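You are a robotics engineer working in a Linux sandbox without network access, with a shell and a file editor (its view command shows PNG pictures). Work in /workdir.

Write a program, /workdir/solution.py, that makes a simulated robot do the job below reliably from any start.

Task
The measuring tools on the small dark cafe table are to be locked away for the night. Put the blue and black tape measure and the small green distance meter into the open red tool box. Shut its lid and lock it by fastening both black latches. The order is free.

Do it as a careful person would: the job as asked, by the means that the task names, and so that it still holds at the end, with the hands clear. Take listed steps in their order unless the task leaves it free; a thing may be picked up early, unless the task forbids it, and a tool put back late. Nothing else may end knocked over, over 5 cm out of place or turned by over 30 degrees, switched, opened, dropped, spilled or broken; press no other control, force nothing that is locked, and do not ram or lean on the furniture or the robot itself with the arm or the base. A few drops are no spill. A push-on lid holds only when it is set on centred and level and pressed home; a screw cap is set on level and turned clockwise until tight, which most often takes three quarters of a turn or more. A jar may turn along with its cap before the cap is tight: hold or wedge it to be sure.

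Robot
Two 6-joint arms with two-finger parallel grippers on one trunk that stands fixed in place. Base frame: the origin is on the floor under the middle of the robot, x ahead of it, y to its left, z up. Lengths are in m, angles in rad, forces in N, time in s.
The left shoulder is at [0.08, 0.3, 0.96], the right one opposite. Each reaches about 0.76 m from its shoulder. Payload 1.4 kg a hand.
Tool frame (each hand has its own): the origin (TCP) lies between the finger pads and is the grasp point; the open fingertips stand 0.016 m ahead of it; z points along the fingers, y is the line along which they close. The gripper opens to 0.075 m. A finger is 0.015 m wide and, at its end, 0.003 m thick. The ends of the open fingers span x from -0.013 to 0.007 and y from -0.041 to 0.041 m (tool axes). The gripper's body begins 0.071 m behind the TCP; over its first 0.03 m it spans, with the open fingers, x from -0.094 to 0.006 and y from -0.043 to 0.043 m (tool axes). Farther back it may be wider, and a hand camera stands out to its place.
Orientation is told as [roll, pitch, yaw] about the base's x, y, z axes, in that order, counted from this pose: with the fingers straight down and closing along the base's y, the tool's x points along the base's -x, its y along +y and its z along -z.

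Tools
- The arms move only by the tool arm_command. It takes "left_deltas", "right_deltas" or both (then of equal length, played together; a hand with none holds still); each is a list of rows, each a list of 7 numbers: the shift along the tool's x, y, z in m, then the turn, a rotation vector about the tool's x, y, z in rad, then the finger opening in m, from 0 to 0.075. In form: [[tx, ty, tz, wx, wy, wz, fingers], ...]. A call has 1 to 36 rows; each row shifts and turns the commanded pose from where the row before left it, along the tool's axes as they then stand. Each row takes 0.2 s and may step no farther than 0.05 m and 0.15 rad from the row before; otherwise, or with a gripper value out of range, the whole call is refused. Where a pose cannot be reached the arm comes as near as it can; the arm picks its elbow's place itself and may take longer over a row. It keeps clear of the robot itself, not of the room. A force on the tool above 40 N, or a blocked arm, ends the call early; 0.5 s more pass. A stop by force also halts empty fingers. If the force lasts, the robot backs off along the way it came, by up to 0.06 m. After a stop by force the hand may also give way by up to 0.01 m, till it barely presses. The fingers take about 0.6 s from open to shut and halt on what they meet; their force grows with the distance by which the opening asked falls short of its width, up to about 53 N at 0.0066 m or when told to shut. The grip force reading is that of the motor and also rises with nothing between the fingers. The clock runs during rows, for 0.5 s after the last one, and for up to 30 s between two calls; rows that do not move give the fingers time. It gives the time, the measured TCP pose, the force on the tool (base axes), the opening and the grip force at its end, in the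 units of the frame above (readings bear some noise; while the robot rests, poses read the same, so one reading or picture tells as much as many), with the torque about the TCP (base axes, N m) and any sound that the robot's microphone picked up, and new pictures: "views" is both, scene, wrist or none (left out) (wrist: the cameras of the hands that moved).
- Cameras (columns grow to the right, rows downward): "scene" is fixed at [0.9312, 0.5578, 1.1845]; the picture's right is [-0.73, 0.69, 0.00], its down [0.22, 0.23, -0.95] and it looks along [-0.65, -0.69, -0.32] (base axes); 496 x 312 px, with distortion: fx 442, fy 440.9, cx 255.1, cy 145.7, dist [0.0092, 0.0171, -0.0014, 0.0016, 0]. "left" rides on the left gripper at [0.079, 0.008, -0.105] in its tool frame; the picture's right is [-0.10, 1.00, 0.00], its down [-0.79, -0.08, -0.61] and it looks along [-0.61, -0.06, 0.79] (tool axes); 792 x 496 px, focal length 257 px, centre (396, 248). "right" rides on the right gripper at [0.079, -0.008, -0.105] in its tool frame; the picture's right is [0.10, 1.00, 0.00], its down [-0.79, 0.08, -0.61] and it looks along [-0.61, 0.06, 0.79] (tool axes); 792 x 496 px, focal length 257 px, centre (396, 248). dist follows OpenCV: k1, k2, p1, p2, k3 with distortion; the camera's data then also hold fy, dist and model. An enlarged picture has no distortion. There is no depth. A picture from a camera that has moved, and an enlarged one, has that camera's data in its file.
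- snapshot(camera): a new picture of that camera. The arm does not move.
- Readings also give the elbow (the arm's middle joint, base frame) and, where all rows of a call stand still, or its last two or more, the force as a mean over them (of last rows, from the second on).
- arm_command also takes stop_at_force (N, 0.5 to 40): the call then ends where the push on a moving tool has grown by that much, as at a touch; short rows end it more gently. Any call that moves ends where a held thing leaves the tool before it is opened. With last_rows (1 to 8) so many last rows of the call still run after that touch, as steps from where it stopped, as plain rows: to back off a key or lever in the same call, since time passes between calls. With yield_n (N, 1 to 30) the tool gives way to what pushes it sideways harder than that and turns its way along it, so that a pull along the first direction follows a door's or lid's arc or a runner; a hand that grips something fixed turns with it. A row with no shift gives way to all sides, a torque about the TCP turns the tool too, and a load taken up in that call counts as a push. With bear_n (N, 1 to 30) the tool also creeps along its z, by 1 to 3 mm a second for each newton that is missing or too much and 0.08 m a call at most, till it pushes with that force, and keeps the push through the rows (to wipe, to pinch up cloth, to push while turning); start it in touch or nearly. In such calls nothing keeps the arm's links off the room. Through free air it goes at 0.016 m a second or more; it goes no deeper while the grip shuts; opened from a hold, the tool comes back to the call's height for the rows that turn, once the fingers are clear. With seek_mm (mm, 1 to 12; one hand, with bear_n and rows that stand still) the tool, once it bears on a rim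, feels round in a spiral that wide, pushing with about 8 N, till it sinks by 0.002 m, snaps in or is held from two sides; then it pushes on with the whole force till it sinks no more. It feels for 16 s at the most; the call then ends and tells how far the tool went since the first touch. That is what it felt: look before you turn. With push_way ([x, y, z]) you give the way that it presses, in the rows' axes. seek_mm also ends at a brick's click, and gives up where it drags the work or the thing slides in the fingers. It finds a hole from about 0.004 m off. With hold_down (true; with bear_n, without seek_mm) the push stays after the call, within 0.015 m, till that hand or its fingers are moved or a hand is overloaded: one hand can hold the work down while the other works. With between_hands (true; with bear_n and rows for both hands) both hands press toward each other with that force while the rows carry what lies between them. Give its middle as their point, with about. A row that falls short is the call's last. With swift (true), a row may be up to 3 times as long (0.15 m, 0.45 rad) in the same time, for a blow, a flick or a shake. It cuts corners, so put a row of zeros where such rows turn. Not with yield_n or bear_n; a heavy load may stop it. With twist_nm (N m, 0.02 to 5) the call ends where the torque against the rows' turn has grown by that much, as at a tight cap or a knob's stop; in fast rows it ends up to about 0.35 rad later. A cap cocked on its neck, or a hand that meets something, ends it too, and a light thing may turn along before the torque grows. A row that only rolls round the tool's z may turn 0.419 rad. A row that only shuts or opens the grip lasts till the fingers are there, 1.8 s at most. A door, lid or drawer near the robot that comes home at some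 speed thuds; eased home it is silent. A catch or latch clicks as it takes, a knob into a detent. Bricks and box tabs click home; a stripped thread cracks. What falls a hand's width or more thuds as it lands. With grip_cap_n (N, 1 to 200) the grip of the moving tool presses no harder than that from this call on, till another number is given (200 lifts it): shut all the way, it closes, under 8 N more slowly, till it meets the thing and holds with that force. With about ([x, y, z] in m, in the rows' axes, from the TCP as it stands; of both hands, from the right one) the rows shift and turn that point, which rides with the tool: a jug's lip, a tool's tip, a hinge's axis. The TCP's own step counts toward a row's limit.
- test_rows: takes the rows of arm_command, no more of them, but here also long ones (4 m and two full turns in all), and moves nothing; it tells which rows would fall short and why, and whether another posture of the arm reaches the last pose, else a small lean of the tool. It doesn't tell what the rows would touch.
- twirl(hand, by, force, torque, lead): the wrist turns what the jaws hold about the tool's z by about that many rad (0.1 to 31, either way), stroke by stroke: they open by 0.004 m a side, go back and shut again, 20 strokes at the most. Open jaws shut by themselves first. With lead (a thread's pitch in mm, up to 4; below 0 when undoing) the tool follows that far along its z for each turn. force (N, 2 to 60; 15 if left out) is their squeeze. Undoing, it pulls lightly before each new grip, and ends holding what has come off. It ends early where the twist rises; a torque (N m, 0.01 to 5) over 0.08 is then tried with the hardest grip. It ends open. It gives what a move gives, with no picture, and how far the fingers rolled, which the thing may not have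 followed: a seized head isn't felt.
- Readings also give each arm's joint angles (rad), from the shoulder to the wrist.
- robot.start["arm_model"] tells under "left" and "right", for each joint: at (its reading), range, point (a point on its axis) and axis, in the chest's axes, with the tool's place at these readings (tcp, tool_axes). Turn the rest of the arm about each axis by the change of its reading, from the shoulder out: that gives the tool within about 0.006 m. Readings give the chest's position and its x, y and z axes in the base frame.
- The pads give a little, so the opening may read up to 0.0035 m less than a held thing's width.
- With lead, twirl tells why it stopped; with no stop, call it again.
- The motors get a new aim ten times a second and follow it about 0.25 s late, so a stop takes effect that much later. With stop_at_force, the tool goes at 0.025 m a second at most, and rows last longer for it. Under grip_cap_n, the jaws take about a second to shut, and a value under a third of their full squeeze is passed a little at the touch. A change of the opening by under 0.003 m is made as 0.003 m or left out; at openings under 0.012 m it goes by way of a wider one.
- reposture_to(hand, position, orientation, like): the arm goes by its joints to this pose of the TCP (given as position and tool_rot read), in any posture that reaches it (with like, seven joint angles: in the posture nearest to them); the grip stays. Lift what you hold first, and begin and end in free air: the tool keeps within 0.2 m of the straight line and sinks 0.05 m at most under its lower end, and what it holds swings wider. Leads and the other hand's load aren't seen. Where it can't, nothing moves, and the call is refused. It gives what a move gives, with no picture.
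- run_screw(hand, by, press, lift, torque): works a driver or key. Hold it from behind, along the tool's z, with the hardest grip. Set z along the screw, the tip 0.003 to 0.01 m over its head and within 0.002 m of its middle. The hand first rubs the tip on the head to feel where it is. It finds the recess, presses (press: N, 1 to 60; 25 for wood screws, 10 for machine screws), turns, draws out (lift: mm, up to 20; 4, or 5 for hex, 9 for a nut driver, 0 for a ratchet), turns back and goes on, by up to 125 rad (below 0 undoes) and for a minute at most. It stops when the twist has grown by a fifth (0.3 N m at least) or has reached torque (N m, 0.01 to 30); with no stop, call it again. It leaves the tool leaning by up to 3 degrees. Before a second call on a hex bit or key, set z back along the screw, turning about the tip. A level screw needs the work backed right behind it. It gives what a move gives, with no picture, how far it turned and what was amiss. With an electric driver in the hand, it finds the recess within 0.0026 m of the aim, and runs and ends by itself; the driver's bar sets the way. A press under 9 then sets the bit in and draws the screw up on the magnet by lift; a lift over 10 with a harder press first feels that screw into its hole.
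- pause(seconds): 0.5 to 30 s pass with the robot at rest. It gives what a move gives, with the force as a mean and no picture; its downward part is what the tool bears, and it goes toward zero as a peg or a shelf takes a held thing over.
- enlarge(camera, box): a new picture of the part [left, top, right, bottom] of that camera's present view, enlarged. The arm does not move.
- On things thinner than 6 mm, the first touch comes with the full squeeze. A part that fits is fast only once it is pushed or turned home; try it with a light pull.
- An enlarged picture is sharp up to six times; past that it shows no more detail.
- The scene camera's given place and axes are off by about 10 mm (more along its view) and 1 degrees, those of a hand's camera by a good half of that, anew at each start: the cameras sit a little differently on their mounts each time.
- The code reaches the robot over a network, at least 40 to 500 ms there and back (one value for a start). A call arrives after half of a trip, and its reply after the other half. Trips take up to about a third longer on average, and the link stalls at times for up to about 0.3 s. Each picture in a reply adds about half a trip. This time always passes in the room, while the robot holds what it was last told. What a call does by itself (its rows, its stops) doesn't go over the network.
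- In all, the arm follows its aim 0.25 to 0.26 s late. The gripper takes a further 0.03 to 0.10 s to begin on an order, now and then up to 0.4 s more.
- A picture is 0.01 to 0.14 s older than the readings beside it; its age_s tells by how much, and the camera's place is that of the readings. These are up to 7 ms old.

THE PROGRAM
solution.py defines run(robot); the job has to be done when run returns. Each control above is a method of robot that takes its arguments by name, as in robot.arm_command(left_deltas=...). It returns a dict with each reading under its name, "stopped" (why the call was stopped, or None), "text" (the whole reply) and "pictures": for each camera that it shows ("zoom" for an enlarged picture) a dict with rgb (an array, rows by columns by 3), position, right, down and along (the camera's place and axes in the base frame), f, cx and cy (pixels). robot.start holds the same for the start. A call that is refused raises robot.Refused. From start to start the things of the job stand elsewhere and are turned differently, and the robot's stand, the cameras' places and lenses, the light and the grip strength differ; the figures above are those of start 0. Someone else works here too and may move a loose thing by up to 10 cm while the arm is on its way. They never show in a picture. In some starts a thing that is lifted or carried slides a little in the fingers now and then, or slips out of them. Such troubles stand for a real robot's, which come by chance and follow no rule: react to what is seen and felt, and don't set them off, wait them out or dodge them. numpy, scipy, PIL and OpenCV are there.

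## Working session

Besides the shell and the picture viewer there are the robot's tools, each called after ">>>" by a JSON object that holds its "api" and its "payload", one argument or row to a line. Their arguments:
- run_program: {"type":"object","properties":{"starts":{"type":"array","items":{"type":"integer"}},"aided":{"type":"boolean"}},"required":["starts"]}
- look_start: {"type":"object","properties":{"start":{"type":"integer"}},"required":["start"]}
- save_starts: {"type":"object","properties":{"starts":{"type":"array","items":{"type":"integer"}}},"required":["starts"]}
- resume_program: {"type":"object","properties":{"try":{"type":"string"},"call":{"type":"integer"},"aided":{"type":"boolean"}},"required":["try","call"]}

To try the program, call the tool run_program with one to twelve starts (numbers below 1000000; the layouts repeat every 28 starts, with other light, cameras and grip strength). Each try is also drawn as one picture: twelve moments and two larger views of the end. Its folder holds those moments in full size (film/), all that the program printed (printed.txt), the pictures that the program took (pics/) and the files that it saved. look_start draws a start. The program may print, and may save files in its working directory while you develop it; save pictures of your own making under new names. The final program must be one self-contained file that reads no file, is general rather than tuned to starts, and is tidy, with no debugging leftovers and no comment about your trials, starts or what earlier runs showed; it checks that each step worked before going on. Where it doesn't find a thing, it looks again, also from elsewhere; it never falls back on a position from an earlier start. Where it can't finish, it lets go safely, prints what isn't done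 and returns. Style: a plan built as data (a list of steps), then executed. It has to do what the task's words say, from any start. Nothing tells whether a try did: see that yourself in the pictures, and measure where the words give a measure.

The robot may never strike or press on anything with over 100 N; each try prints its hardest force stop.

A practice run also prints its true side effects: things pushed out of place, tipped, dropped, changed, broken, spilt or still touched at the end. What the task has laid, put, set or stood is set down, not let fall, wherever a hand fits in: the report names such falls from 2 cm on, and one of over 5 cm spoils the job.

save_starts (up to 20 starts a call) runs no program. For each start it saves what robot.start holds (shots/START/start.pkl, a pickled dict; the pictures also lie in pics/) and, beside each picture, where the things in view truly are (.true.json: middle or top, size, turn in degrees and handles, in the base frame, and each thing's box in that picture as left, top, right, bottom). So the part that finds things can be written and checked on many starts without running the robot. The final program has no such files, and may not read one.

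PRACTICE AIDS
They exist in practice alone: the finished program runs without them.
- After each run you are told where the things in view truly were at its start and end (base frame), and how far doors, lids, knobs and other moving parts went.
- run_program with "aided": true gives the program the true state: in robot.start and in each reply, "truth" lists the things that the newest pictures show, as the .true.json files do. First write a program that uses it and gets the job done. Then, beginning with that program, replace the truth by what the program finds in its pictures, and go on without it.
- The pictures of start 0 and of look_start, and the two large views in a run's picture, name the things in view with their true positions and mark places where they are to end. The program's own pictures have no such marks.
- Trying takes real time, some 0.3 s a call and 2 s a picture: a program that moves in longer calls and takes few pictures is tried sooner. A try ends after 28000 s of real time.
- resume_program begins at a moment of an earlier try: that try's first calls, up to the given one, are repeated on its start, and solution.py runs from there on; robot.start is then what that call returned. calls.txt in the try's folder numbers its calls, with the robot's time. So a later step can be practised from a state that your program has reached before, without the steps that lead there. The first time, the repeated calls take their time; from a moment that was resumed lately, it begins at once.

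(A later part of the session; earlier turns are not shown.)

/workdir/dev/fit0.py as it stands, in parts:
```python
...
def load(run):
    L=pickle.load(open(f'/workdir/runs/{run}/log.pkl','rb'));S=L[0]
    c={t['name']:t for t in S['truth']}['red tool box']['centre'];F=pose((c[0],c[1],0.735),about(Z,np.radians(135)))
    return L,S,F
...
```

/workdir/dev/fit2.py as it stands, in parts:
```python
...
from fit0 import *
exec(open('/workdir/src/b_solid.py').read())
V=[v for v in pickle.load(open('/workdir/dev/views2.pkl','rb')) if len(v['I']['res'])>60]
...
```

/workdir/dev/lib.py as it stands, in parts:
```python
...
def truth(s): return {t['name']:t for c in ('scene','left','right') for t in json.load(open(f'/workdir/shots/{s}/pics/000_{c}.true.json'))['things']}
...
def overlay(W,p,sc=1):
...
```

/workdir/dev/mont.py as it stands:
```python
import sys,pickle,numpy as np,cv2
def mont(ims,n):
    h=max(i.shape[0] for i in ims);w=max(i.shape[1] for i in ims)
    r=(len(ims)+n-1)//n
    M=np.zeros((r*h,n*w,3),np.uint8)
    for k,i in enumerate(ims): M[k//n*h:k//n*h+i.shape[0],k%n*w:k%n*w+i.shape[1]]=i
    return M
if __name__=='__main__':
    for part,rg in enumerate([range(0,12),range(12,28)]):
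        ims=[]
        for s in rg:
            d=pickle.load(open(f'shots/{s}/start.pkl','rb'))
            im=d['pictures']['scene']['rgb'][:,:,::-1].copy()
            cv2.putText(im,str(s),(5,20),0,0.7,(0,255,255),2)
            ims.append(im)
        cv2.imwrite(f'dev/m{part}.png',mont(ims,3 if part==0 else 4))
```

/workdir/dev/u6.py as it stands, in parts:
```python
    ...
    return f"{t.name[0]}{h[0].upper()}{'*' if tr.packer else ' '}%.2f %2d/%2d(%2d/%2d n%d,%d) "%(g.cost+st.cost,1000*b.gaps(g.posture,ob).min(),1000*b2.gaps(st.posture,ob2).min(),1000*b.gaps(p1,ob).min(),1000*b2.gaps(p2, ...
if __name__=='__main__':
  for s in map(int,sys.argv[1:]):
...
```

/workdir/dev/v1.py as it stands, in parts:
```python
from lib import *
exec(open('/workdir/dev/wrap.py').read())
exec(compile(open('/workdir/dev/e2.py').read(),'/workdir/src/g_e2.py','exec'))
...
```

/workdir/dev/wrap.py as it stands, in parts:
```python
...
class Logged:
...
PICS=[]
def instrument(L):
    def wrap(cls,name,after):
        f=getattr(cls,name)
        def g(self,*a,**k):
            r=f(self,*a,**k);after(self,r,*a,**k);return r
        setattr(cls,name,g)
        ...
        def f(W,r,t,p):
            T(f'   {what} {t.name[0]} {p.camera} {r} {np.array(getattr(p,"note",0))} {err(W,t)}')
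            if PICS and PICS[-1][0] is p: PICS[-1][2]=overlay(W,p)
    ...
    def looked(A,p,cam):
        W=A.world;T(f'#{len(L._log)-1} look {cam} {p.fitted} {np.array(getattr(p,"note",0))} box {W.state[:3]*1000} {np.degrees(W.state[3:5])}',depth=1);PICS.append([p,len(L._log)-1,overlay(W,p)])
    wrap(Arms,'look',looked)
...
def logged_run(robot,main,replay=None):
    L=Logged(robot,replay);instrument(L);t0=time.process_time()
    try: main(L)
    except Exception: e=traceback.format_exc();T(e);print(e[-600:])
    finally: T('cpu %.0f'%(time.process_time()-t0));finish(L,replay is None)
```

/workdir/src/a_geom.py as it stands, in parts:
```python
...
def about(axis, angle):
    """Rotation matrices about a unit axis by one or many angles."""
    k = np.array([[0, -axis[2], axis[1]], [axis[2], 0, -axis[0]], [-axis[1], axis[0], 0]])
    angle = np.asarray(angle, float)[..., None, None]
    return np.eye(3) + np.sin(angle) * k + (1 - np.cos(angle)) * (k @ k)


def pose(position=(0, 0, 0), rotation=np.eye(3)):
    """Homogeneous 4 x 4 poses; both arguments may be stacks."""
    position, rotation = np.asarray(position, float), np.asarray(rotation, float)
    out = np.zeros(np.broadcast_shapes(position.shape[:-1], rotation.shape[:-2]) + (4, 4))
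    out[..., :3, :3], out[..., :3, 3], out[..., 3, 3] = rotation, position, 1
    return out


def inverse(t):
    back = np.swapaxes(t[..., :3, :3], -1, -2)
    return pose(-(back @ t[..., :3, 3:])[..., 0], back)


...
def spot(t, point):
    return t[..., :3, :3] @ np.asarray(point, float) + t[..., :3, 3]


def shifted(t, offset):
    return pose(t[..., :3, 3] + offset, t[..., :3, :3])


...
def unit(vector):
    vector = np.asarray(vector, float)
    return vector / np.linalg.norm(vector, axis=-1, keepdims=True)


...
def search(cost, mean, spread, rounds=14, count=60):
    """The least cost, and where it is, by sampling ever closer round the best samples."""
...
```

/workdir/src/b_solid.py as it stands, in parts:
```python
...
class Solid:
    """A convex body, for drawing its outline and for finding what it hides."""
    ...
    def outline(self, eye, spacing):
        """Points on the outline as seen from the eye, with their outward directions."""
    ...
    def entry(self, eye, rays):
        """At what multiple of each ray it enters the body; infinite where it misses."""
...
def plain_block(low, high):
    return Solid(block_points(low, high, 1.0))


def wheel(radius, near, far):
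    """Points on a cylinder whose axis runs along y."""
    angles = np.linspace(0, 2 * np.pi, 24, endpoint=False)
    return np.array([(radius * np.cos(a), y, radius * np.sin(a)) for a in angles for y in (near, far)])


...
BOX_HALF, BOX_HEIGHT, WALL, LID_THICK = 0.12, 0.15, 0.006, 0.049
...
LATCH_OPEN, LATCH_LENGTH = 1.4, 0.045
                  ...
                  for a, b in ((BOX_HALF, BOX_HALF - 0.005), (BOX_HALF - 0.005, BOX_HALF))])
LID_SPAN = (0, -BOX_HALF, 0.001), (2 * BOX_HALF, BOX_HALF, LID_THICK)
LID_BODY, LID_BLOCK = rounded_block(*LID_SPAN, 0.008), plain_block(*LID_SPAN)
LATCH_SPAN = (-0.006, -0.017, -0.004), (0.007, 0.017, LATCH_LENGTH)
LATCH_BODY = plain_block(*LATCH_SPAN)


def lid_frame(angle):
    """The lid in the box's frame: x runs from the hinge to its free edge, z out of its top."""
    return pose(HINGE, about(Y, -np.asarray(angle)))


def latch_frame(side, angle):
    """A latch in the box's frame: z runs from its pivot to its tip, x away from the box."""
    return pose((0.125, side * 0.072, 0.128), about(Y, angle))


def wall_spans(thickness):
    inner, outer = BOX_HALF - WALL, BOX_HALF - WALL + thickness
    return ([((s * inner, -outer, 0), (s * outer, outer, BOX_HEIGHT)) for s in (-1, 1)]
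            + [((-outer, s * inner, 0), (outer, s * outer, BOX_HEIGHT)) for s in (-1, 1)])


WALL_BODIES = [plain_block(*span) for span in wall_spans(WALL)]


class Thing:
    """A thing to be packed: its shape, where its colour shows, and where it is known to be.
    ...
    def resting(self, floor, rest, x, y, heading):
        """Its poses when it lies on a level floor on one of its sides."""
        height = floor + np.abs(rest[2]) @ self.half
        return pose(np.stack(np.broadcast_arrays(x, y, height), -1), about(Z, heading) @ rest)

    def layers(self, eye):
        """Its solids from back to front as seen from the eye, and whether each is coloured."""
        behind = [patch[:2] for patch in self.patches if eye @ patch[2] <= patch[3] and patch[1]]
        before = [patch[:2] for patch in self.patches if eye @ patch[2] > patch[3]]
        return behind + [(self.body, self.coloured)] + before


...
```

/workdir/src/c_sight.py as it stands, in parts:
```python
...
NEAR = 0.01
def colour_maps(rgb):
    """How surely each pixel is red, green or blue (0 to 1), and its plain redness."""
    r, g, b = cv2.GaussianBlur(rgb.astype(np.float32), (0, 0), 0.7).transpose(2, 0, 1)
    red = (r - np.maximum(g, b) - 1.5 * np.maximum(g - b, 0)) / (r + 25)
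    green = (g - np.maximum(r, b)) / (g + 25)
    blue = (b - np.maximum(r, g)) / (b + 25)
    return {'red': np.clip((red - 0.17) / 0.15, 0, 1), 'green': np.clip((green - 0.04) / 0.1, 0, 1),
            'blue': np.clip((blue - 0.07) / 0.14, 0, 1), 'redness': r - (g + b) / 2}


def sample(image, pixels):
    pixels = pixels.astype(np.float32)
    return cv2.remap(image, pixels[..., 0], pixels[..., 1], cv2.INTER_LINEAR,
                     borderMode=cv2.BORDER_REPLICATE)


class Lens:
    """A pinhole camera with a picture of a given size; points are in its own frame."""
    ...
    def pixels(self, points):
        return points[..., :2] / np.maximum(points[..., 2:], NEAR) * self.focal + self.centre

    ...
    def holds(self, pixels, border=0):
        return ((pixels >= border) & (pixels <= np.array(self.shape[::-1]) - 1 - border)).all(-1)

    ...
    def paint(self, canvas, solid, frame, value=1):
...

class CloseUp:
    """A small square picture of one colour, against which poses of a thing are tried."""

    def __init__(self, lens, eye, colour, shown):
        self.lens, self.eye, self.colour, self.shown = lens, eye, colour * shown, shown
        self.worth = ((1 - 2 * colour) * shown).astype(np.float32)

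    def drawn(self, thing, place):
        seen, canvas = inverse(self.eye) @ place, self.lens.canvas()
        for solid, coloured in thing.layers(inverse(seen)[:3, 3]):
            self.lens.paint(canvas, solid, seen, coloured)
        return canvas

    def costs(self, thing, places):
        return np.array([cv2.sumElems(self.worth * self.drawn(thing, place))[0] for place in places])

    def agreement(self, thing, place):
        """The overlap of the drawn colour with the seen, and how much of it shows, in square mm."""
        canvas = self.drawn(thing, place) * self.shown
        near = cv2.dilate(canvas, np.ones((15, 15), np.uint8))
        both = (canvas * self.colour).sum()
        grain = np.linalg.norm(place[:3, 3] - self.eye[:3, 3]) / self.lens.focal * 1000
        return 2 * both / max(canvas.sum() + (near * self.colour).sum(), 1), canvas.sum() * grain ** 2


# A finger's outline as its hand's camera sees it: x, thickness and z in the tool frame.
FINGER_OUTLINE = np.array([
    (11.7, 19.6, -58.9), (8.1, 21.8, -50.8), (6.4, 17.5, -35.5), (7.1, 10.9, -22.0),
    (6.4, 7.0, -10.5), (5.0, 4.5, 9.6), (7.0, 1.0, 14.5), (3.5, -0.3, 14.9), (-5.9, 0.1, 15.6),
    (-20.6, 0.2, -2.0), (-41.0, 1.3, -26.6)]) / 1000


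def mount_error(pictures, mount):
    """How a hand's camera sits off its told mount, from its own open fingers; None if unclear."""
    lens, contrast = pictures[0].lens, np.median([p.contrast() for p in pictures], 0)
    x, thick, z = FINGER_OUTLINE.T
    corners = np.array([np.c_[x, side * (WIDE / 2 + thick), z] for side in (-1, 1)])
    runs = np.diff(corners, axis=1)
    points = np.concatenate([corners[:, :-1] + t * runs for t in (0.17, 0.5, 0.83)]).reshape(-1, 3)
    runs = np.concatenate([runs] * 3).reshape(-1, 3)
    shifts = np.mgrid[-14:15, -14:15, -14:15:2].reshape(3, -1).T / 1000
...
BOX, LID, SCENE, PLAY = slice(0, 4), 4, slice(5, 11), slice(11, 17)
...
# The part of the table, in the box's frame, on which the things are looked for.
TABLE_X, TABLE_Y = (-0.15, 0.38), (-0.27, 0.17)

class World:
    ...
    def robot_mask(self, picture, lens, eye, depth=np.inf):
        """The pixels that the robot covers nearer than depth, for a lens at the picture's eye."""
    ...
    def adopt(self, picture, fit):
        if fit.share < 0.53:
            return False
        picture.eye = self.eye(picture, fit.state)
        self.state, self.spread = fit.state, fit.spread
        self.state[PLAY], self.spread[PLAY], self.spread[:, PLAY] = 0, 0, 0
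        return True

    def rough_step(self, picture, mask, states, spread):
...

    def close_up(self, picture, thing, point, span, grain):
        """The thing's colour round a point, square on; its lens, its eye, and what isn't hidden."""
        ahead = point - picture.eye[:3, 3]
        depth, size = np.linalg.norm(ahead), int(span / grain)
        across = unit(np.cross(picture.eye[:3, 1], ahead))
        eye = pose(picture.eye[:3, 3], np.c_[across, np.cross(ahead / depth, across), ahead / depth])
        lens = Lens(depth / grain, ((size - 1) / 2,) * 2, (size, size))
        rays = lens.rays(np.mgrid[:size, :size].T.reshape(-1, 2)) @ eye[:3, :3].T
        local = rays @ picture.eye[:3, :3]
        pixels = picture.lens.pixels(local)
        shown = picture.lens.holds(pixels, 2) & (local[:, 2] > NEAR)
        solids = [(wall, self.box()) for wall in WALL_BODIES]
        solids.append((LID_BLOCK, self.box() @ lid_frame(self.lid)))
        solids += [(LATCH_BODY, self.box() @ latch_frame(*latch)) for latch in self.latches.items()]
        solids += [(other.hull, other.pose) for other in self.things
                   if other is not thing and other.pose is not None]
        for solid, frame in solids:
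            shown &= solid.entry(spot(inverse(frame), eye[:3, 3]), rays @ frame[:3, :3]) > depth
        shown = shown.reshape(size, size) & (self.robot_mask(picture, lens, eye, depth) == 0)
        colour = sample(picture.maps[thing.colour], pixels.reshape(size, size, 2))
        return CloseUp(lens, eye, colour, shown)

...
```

```bash
cd /workdir; python3 - <<'E'
s=open('src/c_sight.py').read()
s=s.replace('''    """How surely each pixel is red, green or blue (0 to 1), and its plain redness."""''','''    """How surely each pixel is red, green or blue (0 to 1), and how strong and how pure its red is."""''')
s=s.replace("""'blue': np.clip((blue - 0.07) / 0.14, 0, 1), 'redness': r - (g + b) / 2}""","""'blue': np.clip((blue - 0.07) / 0.14, 0, 1), 'redness': r - (g + b) / 2,
            'purity': (r - np.maximum(g, b)) / (r + 8)}""")
a=s.index('class CloseUp:');b=s.index("# A finger's outline")
s=s[:a]+'''class CloseUp:
    """A small square view round a point of a picture, against which poses of a shape are tried."""

    def __init__(self, picture, point, span, grain):
        ahead = point - picture.eye[:3, 3]
        self.depth, size = np.linalg.norm(ahead), int(span / grain)
        across = unit(np.cross(picture.eye[:3, 1], ahead))
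        self.eye = pose(picture.eye[:3, 3], np.c_[across, np.cross(unit(ahead), across), unit(ahead)])
        self.lens = Lens(self.depth / grain, ((size - 1) / 2,) * 2, (size, size))
        self.rays = self.lens.rays(np.mgrid[:size, :size].T) @ self.eye[:3, :3].T
        local = self.rays @ picture.eye[:3, :3]
        self.maps, self.pixels = picture.maps, picture.lens.pixels(local)
        self.shown = picture.lens.holds(self.pixels, 2) & (local[..., 2] > NEAR)
        self.layers = self.colour = self.worth = None

    def depths(self, solid, frame):
        """How far off each pixel shows a solid; infinite where it doesn't."""
        eye, rays = spot(inverse(frame), self.eye[:3, 3]), self.rays.reshape(-1, 3) @ frame[:3, :3]
        return solid.entry(eye, rays).reshape(self.shown.shape)

    def seek(self, layers, colour):
        """Look for a shape by its colour."""
        self.layers, self.colour = layers, colour * self.shown
        self.worth = ((1 - 2 * colour) * self.shown).astype(np.float32)

    def seek_before_red(self, solids):
        """Look for solids by their whole outline, where all else that is shown is red."""
        purity = sample(self.maps['purity'], self.pixels)
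        usual = max(0.3, np.percentile(purity[self.shown], 80)) if self.shown.any() else 1.0
        self.seek(lambda eye: [(solid, True) for solid in solids], np.clip((0.76 - purity / usual) / 0.25, 0, 1))

    def drawn(self, place):
        seen, canvas = inverse(self.eye) @ place, self.lens.canvas()
        for solid, coloured in self.layers(inverse(seen)[:3, 3]):
            self.lens.paint(canvas, solid, seen, coloured)
        return canvas

    def costs(self, places):
        return np.array([cv2.sumElems(self.worth * self.drawn(place))[0] for place in places])

    def agreement(self, place):
        """The overlap of the drawn colour with the seen, and how much of it shows, in square mm."""
        canvas = self.drawn(place) * self.shown
        near = cv2.dilate(canvas, np.ones((15, 15), np.uint8))
        both = (canvas * self.colour).sum()
        grain = np.linalg.norm(place[:3, 3] - self.eye[:3, 3]) / self.lens.focal * 1000
        return 2 * both / max(canvas.sum() + (near * self.colour).sum(), 1), canvas.sum() * grain ** 2


'''+s[b:]
a=s.index('    def close_up(self')
s=s[:a]+'''    def over_box(self, point):
        return np.abs(spot(inverse(self.box()), point)[:2]).max() < BOX_HALF

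    def is_packed(self, thing):
        return (thing.pose is not None and self.over_box(thing.pose[:3, 3])
                and thing.pose[2, 3] < self.box()[2, 3] + BOX_HEIGHT - 0.04)

    def close_up(self, picture, thing, point, span, grain):
        """A view round a point, in which to look for a thing: by its colour or, in the box, its outline."""
        view, box = CloseUp(picture, point, span, grain), self.box()
        view.shown &= self.robot_mask(picture, view.lens, view.eye, view.depth) == 0
        others = [(other.hull, other.pose) for other in self.things if other is not thing and other.pose is not None]
        others.append((LID_BLOCK, box @ lid_frame(self.lid)))
        if self.over_box(point):
            view.shown &= np.isfinite(view.depths(BOX_MOUTH, box))
            for solid, frame in others:
                view.shown &= np.isinf(view.depths(solid, frame))
            view.seek_before_red([thing.body])
            return view
        others += [(BOX_BLOCK, box)] + [(LATCH_BODY, box @ latch_frame(*latch)) for latch in self.latches.items()]
        for solid, frame in others:
            view.shown &= view.depths(solid, frame) > view.depth
        view.seek(thing.layers, sample(picture.maps[thing.colour], view.pixels))
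        return view

    def confirm(self, thing, picture):
        """Refine a thing's pose near where it was: True if it is there, False if not, None if hidden."""
        view = self.close_up(picture, thing, thing.pose[:3, 3], 2 * thing.half[0] + 0.06, 0.0007)
        least_area = OUTLINE_AREA if self.is_packed(thing) else thing.least_area
        if view.agreement(thing.pose)[1] < least_area / 3:
            return None

        def places(x):
            return pose(thing.pose[:3, 3] + x * (1, 1, 0), about(Z, x[:, 2]) @ thing.pose[:3, :3])

        usual = np.array([0.005, 0.005, 0.08])
        best = search(lambda x: view.costs(places(x)) + 6 * ((x / usual) ** 2).sum(1),
                      np.zeros(3), 1.3 * usual, 12, 36)[1]
        place = places(best[None])[0]
        overlap, area = view.agreement(place)
        picture.note = (overlap, area)
        if overlap < (0.7 if area > 2 * least_area else 0.5) or area < least_area / 3:
            return False
        thing.pose = place
        return True

    def blob_spots(self, lens, eye, colour, height, least_area):
        """The points, at a height over the table, of a view's patches of colour; the largest first."""
        patches = cv2.morphologyEx((colour > 0.5).astype(np.uint8), cv2.MORPH_CLOSE, np.ones((5, 5), np.uint8))
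        _, _, sizes, middles = cv2.connectedComponentsWithStats(patches)
        for k in 1 + np.argsort(-sizes[1:, 4]):
            ray = eye[:3, :3] @ lens.rays(middles[k])
            depth = (self.box()[2, 3] + height - eye[2, 3]) / min(ray[2], -1e-6)
            if sizes[k, 4] * (1000 * depth / lens.focal) ** 2 > least_area:
                yield eye[:3, 3] + depth * ray

    def likely_spots(self, thing, picture):
        """Places where a picture shows the thing's colour on the table, or anything in the box."""
        spots = []
        for point in self.blob_spots(picture.lens, picture.eye, picture.maps[thing.colour], thing.half[2], 60):
            x, y, _ = spot(inverse(self.box()), point)
            if (TABLE_X[0] < x < TABLE_X[1] and TABLE_Y[0] < y < TABLE_Y[1] and not self.over_box(point)
                    and all(np.linalg.norm(point - other) > 0.03 for other in spots)):
                spots.append(point)
        view = self.close_up(picture, thing, spot(self.box(), 0.03 * Z), 0.34, 0.002)
        inside = self.blob_spots(view.lens, view.eye, view.colour, thing.half[2], OUTLINE_AREA)
        return spots[:4] + [point for point in inside if self.over_box(point)][:2]

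    def discover(self, thing, picture):
        """Search a picture for a thing, in any way that it may lie."""
        found = []
        for point in self.likely_spots(thing, picture):
            view = self.close_up(picture, thing, point, 2 * thing.half[0] + 0.09, 0.0012)
            inside = self.over_box(point)
            for rest in thing.rests:
                def places(x):
                    return thing.resting(self.box()[2, 3] + WALL * inside, rest, *x.T)

                def cost(x):
                    return view.costs(places(x))

                tries = [search(cost, np.r_[point[:2], heading], (0.012, 0.012, 0.4), 7, 30)
                         for heading in np.arange(6) * np.pi / 3]
                worth, best = search(cost, min(tries, key=lambda t: t[0])[1], (0.003, 0.003, 0.1), 8, 30)
                overlap, area = view.agreement(places(best))
                picture.note = (overlap, area)
                upright = rest is thing.rests[0]
                least = (0.8, OUTLINE_AREA) if inside else (0.7, thing.least_area) if upright else (0.8, 1000)
                if overlap > least[0] and area > least[1]:
                    found.append((worth * (1.15 if upright and not inside else 1), places(best)))
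                    if overlap > 0.85 and not inside:
                        break
        if found:
            thing.pose = min(found, key=lambda f: f[0])[1]
        return bool(found)

    def latch_view(self, picture, side):
        """A view of a latch before the red front of the shut box."""
        box = self.box()
        view = CloseUp(picture, spot(box @ latch_frame(side, 0.3), (0, 0, 0.02)), 0.1, 0.0004)
        behind = [np.isfinite(view.depths(solid, box @ frame)) for solid, frame in RED_FRONT]
        view.shown &= np.any(behind, 0) & (self.robot_mask(picture, view.lens, view.eye, view.depth) == 0)
        view.seek_before_red(LATCH_PARTS)
        return view

    def measure_latch(self, picture, side):
        """Take a latch's angle from a picture; tell whether it showed clearly."""
        view = self.latch_view(picture, side)

        def places(x):
            return self.box() @ shifted(latch_frame(side, x[:, 0]), x[:, 1:])

        def cost(x):
            return view.costs(places(x)) + 10 * ((x[:, 1:] / 0.0015) ** 2).sum(1)

        angles = np.outer(np.linspace(0, LATCH_OPEN, 15), (1, 0, 0, 0))
        best = search(cost, angles[np.argmin(cost(angles))], (0.08, 0.002, 0.002, 0.002), 20, 42)[1]
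        overlap, area = view.agreement(places(best[None])[0])
        picture.note = (overlap, area, np.degrees(best[0]), *best[1:] * 1000)
        if overlap < 0.8 or area < 300:
            return False
        self.latches[side] = max(best[0], 0.0)
        return True
'''
s=s.replace('TABLE_X, TABLE_Y = (-0.15, 0.38), (-0.27, 0.17)','TABLE_X, TABLE_Y = (-0.15, 0.43), (-0.27, 0.22)\nOUTLINE_AREA = 1200')
s=s.replace('''        picture.eye = self.eye(picture, fit.state)
        self.state, self.spread = fit.state, fit.spread
''','''        picture.eye = self.eye(picture, fit.state)
        for thing in filter(self.is_packed, self.things):
            thing.pose = self.box(fit.state) @ inverse(self.box()) @ thing.pose
        self.state, self.spread = fit.state, fit.spread
''')
open('src/c_sight.py','w').write(s)
s=open('src/b_solid.py').read()
s=s.replace('''

WALL_BODIES = [plain_block(*span) for span in wall_spans(WALL)]
''','')
s=s.replace('''LATCH_BODY = plain_block(*LATCH_SPAN)
''','''LATCH_BODY = plain_block(*LATCH_SPAN)
LATCH_PARTS = [plain_block((0, -0.016, -0.003), (0.004, 0.016, 0.045)),
               plain_block((-0.004, -0.016, 0.041), (0.004, 0.016, 0.045))]
''')
s=s.replace('''LID_SPAN = (0''','''BOX_SPAN = (-BOX_HALF, -BOX_HALF, 0), (BOX_HALF, BOX_HALF, BOX_HEIGHT)
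BOX_BLOCK = plain_block(*BOX_SPAN)
BOX_MOUTH = plain_block((-0.109, -0.109, BOX_HEIGHT - 0.001), (0.109, 0.109, BOX_HEIGHT))
LID_SPAN = (0''')
s=s.replace('''def latch_frame(side''','''RED_FRONT = [(plain_block((0.1, -0.117, 0.05), (BOX_HALF, 0.117, 0.148)), np.eye(4)),
             (plain_block((0.1, -0.115, 0.155), (BOX_HALF, 0.115, 0.195)), np.eye(4))]


def latch_frame(side''')
open('src/b_solid.py','w').write(s)
s=open('dev/wrap.py').read()
s=s.replace("PICS.append([p,len(L._log)-1,overlay(W,p)])","PICS.append([p,len(L._log)-1,overlay(W,p)]);p.state=W.state.copy();p.spread=W.spread.copy();p.world=W;p.truth=dict(L._truth)")
open('dev/wrap.py','w').write(s)
E
cd dev; export OMP_NUM_THREADS=1 OPENBLAS_NUM_THREADS=1; cat > w1.py <<'E'
from lib import *
exec(open('wrap.py').read());exec(compile(open('e3.py').read(),'/workdir/src/g_e3.py','exec'))
import os;os.makedirs('/tmp/rp',exist_ok=True);os.chdir('/tmp/rp')
r=sys.argv[1]
try: logged_run(None,main,pickle.load(open(f'/workdir/runs/{r}/log.pkl','rb')))
except SystemExit as e: print(e)
out=[]
for p,k,_ in PICS:
    if p.camera=='left' and abs(p.state[LID])<.1: 
        W=p.world;W.state,W.spread=p.state,p.spread
        for side,n in((-1,'first'),(1,'second')):
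            v=W.latch_view(p,side);a=p.truth['red tool box %s latch'%n]['now']
            if v.shown.sum()>8000: v.layers=None;v.maps=None;out.append((k,side,a,W.box(),v,sample(p.rgb,v.pixels)))
pickle.dump([(k,s,a,B,v.__dict__|{'lens':v.lens.__dict__},im) for k,s,a,B,v,im in out],open(f'/tmp/rp/{r}.pkl','wb'));print([(o[:3]) for o in out])
E
python3 w1.py 012_start4 & python3 w1.py 012_start9; wait
```

```text
[(32, -1, 80.0), (32, 1, 80.0), (34, -1, 26.0), (37, -1, 21.7), (39, -1, 5.3), (41, -1, 5.3), (43, -1, 4.9), (45, -1, 4.2), (47, -1, 4.0), (49, -1, -0.0), (51, -1, 0.0), (53, -1, 0.0), (55, 1, 80.0), (57, -1, 0.0), (57, 1, 22.9), (59, -1, 0.0), (59, 1, 16.1), (61, -1, 0.0), (61, 1, 6.0), (63, -1, 0.0), (63, 1, 5.7), (65, -1, 0.0), (65, 1, 5.5), (67, -1, 0.0), (67, 1, 5.3), (69, -1, 0.0), (69, 1, 5.1), (71, -1, 0.0), (71, 1, 5.0), (73, -1, 0.0), (73, 1, 4.7), (75, -1, 0.0), (75, 1, 4.5), (77, -1, 0.0), (77, 1, 0.1), (79, -1, 0.0), (79, 1, 0.1), (81, -1, 0.0), (81, 1, 0.1)]
[(34, -1, 80.0), (34, 1, 80.0), (36, -1, 16.3), (36, 1, 80.0), (39, -1, 13.3), (39, 1, 80.0), (41, -1, 6.2), (43, -1, 6.1), (45, -1, 5.8), (47, -1, 5.7), (49, -1, 5.6), (51, -1, 5.3), (53, -1, 5.2), (55, -1, 5.2), (57, -1, 0.1), (59, -1, 0.1), (61, -1, 0.1), (61, 1, 80.0), (63, 1, 80.0), (65, 1, 31.3), (68, 1, 20.3), (70, 1, 18.0), (72, 1, 17.9), (74, 1, 17.8), (76, 1, 17.7), (78, 1, 17.7), (80, 1, 17.6), (82, 1, 17.5), (84, 1, 17.5), (86, 1, 17.4), (88, 1, 17.3), (90, 1, 17.2), (92, 1, 46.1)]
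```

```bash
cd /workdir/dev; export OMP_NUM_THREADS=1 OPENBLAS_NUM_THREADS=1; cat > w2.py <<'E'
from lib import *
def load(r):
    out=[]
    for k,s,a,B,d,im in pickle.load(open(f'/tmp/rp/{r}.pkl','rb')):
        v=CloseUp.__new__(CloseUp);v.__dict__=d;l=d['lens'];v.lens=Lens(l['focal'],l['centre'],l['shape']);v.layers=lambda e:[(x,1) for x in LATCH_PARTS];out.append((k,s,a,B,v,im))
    return out
if __name__=='__main__':
  D=[d for d in load('012_start4') if d[0] in(34,39,41,61,68,92) and (d[1]==-1)==(d[0]<62)]+[d for d in load('012_start9') if d[0] in(37,53,55,61,81) and (d[1]==-1)==(d[0]<54)]
  ims=[]
  for k,s,a,B,v,im in D[:12]:
    im=np.clip(im[:,:,::-1]*1.5,0,255).astype(np.uint8).copy();c=v.drawn(B@latch_frame(s,np.radians(a)))
    cv2.drawContours(im,cv2.findContours(c,cv2.RETR_LIST,cv2.CHAIN_APPROX_NONE)[0],-1,(0,255,255),1)
    cv2.drawContours(im,cv2.findContours(v.shown.astype(np.uint8),cv2.RETR_LIST,cv2.CHAIN_APPROX_NONE)[0],-1,(255,255,0),1)
    cv2.putText(im,f'{k} {a}',(5,15),0,.5,(255,255,255));ims.append(im)
  ims+=[ims[0]*0]*(12-len(ims));cv2.imwrite('m.png',np.vstack([np.hstack(ims[:6]),np.hstack(ims[6:])]))
E
python3 w2.py
```

```text
(no output)
```

View /workdir/dev/m.png

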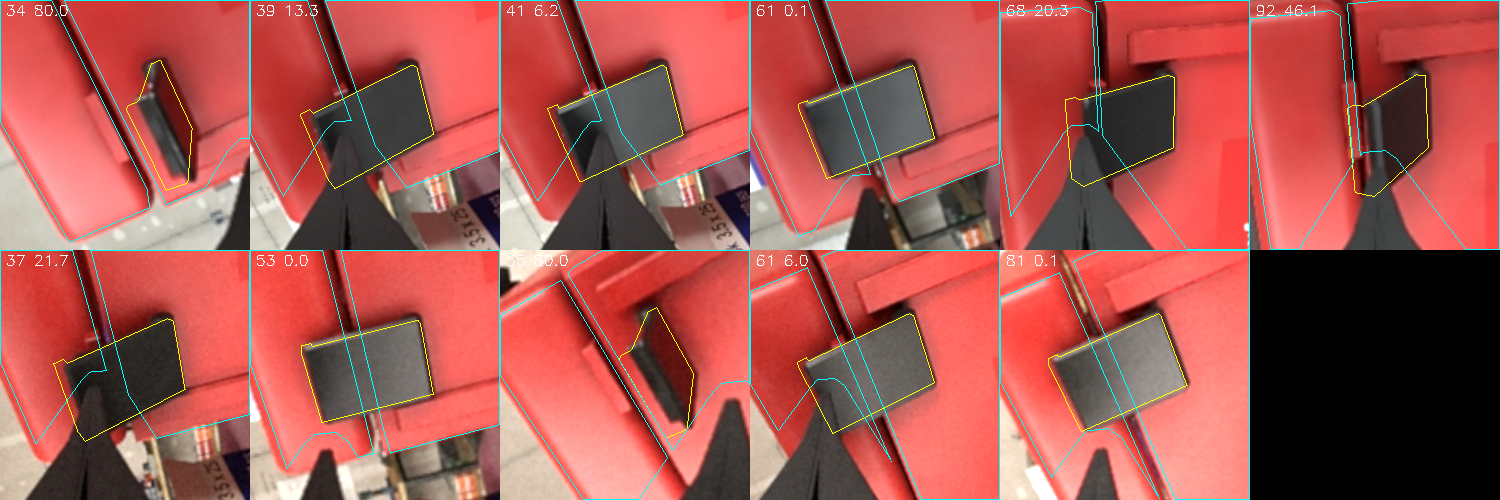

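```bash
cd /workdir/dev; export OMP_NUM_THREADS=1 OPENBLAS_NUM_THREADS=1; cat > w3.py <<'E'
from w2 import *
ALL=load('012_start4')+load('012_start9')
D=[d for d in load('012_start4') if d[0] in(34,39,41,61,68,92)]+[d for d in load('012_start9') if d[0] in(32,34,37,53,55,57,61,81)]
def parts(x): return [plain_block((x[0],-x[2],x[3]),(x[1],x[2],x[4])),Solid(wheel(abs(x[5]),-x[6],x[6])+(x[7],0,x[8]))]
x=np.array([0,.004,.016,-.003,.043,.004,.014,-.001,0]);sh=np.zeros((len(D),3))
def pl(d,s): return d[3]@shifted(latch_frame(d[1],np.radians(d[2])),s)
def setp(x):
    P=parts(x)
    for d in ALL+D: d[4].layers=lambda e:[(p,1) for p in P]
for it in range(3):
    setp(x)
    for i,d in enumerate(D): sh[i]=search(lambda s:d[4].costs(pl(d,s))+30*((s/.0015)**2).sum(1),sh[i],[.001]*3,8,30)[1]
    def c(xs):
        o=[]
        for x in xs: setp(x);o.append(sum(d[4].costs([pl(d,s)])[0] for d,s in zip(D,sh)))
        return np.array(o)
    b,x=search(c,x,[.001]*9,14,40);print(b,x*1000,sh.mean(0)*1000,sh.std(0)*1000)
setp(x)
for k,s,a,B,v,im in ALL[::2]:
    places=lambda x:B@shifted(latch_frame(s,x[:,0]),x[:,1:])
    cost=lambda x:v.costs(places(x))+10*((x[:,1:]/.0015)**2).sum(1)
    ang=np.outer(np.linspace(0,1.4,15),(1,0,0,0));best=search(cost,ang[np.argmin(cost(ang))],(.08,.002,.002,.002),20,42)[1]
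    e=unit(spot(inverse(B),v.eye[:3,3])-(.13,s*.072,.15))
    print(k,s,a,'%.1f'%np.degrees(best[0]),(best[1:]*1000).round(1),np.array(v.agreement(places(best[None])[0])),e,'%.2f'%v.depth)
E
python3 w3.py
```

```text
-68923.2643661499 [ 0.94  3.22 16.78 -3.08 42.99  2.18 16.67 -0.45  0.34] [0.04 0.06 0.06] [0.83 0.71 0.54]
-70899.0464477539 [ 1.72  2.58 17.38 -3.07 43.06  2.31 17.88  0.23  0.81] [ 0.44 -0.03  0.11] [0.67 0.53 0.71]
-71995.53486061096 [ 2.27  2.12 17.85 -3.14 43.01  2.26 18.07  0.49  1.39] [ 0.59 -0.21  0.14] [0.62 0.52 0.89]
34 -1 80.0 83.9 [ 0.6 -2.3  4.7] [  0.79 363.77] [ 0.95  0.29 -0.13] 0.23
36 -1 16.3 16.7 [ 1.4  0.  -0.7] [  0.96 831.44] [0.86 0.51 0.04] 0.16
39 -1 13.3 12.4 [ 1.4 -0.3 -0.7] [   0.97 1001.56] [0.87 0.49 0.05] 0.17
41 -1 6.2 5.9 [ 2.1  0.4 -0.3] [   0.98 1058.77] [0.87 0.5  0.04] 0.15
45 -1 5.8 4.4 [ 1.8  0.3 -0.3] [   0.98 1075.83] [0.87 0.5  0.05] 0.15
49 -1 5.6 4.5 [ 2.1  0.4 -0.3] [   0.98 1069.88] [0.87 0.5  0.05] 0.15
53 -1 5.2 3.7 [ 2.1  0.6 -0.2] [   0.98 1061.46] [0.86 0.5  0.05] 0.15
57 -1 0.1 -0.6 [ 2.5  0.7 -0.3] [   0.98 1099.7 ] [0.86 0.51 0.05] 0.15
61 -1 0.1 -0.5 [ 1.8  0.5 -0.3] [   0.98 1425.  ] [0.92 0.4  0.05] 0.20
63 1 80.0 72.4 [ 0.3  1.2 -2.5] [  0.87 367.56] [0.96 0.27 0.03] 0.22
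68 1 20.3 20.8 [ 1.6  0.3 -0.8] [   0.98 1109.31] [0.88 0.39 0.29] 0.17
72 1 17.9 17.7 [ 1.4  0.4 -0.9] [   0.98 1228.88] [0.85 0.41 0.33] 0.16
76 1 17.7 17.8 [ 2.3  0.4 -0.2] [   0.98 1352.24] [0.83 0.41 0.37] 0.15
80 1 17.6 17.5 [ 2.   0.2 -0.7] [   0.98 1351.31] [0.82 0.41 0.39] 0.15
84 1 17.5 17.1 [ 1.8  0.2 -0.8] [   0.98 1356.28] [0.82 0.41 0.39] 0.15
88 1 17.3 17.4 [ 2.1  0.3 -0.1] [   0.98 1376.01] [0.83 0.41 0.38] 0.15
92 1 46.1 45.0 [ 0.1  0.1 -0.9] [  0.93 759.74] [0.92 0.33 0.21] 0.21
32 1 80.0 28.6 [0. 0. 0.] [0. 0.] [ 0.93 -0.33 -0.18] 0.22
37 -1 21.7 22.6 [ 0.6 -0.2 -0.2] [  0.98 940.68] [ 0.87  0.5  -0.02] 0.16
41 -1 5.3 4.5 [2.  0.5 0.4] [   0.98 1086.25] [0.86 0.51 0.01] 0.15
45 -1 4.2 3.9 [1.9 0.5 0.3] [   0.98 1069.57] [0.86 0.51 0.02] 0.15
49 -1 -0.0 -0.3 [2.2 0.7 0.4] [   0.98 1068.59] [0.85 0.53 0.02] 0.14
53 -1 0.0 -0.7 [1.3 0.5 0.4] [   0.98 1403.9 ] [0.91 0.41 0.02] 0.19
57 -1 0.0 61.7 [ 2.1 -1.6  1. ] [ 0.78 24.4 ] [ 0.56  0.83 -0.03] 0.25
59 -1 0.0 0.2 [ 1.6 -1.   0.3] [  0.97 208.98] [0.55 0.83 0.01] 0.26
61 -1 0.0 39.4 [ 1.3 -1.1  0.9] [ 0.77 28.51] [0.53 0.85 0.01] 0.25
63 -1 0.0 78.6 [ 0.9 -0.7  0.5] [ 0.7  20.87] [0.53 0.85 0.01] 0.25
65 -1 0.0 79.0 [ 0.9 -0.4  0.8] [ 0.68 19.18] [0.53 0.85 0.01] 0.25
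67 -1 0.0 78.5 [ 0.8 -0.7  0.7] [ 0.62 16.25] [0.53 0.85 0.02] 0.25
69 -1 0.0 77.2 [ 1.4 -1.   0.8] [ 0.56 11.93] [0.53 0.85 0.02] 0.25
71 -1 0.0 48.6 [ 1.2 -0.9  0.6] [ 0.76 22.55] [0.53 0.85 0.02] 0.25
73 -1 0.0 77.4 [ 1.5 -1.2  0.9] [0.37 5.31] [0.53 0.85 0.02] 0.25
75 -1 0.0 80.1 [ 1.4 -1.   0.5] [0.39 5.97] [0.53 0.85 0.02] 0.25
77 -1 0.0 77.5 [ 1.6 -1.2  0.8] [0.41 6.96] [0.54 0.84 0.02] 0.25
79 -1 0.0 65.6 [ 1.5 -1.2  1.1] [0.46 7.46] [0.54 0.84 0.02] 0.25
81 -1 0.0 2.7 [ 0.7 -1.   0.1] [  0.98 516.62] [0.65 0.76 0.  ] 0.28
```

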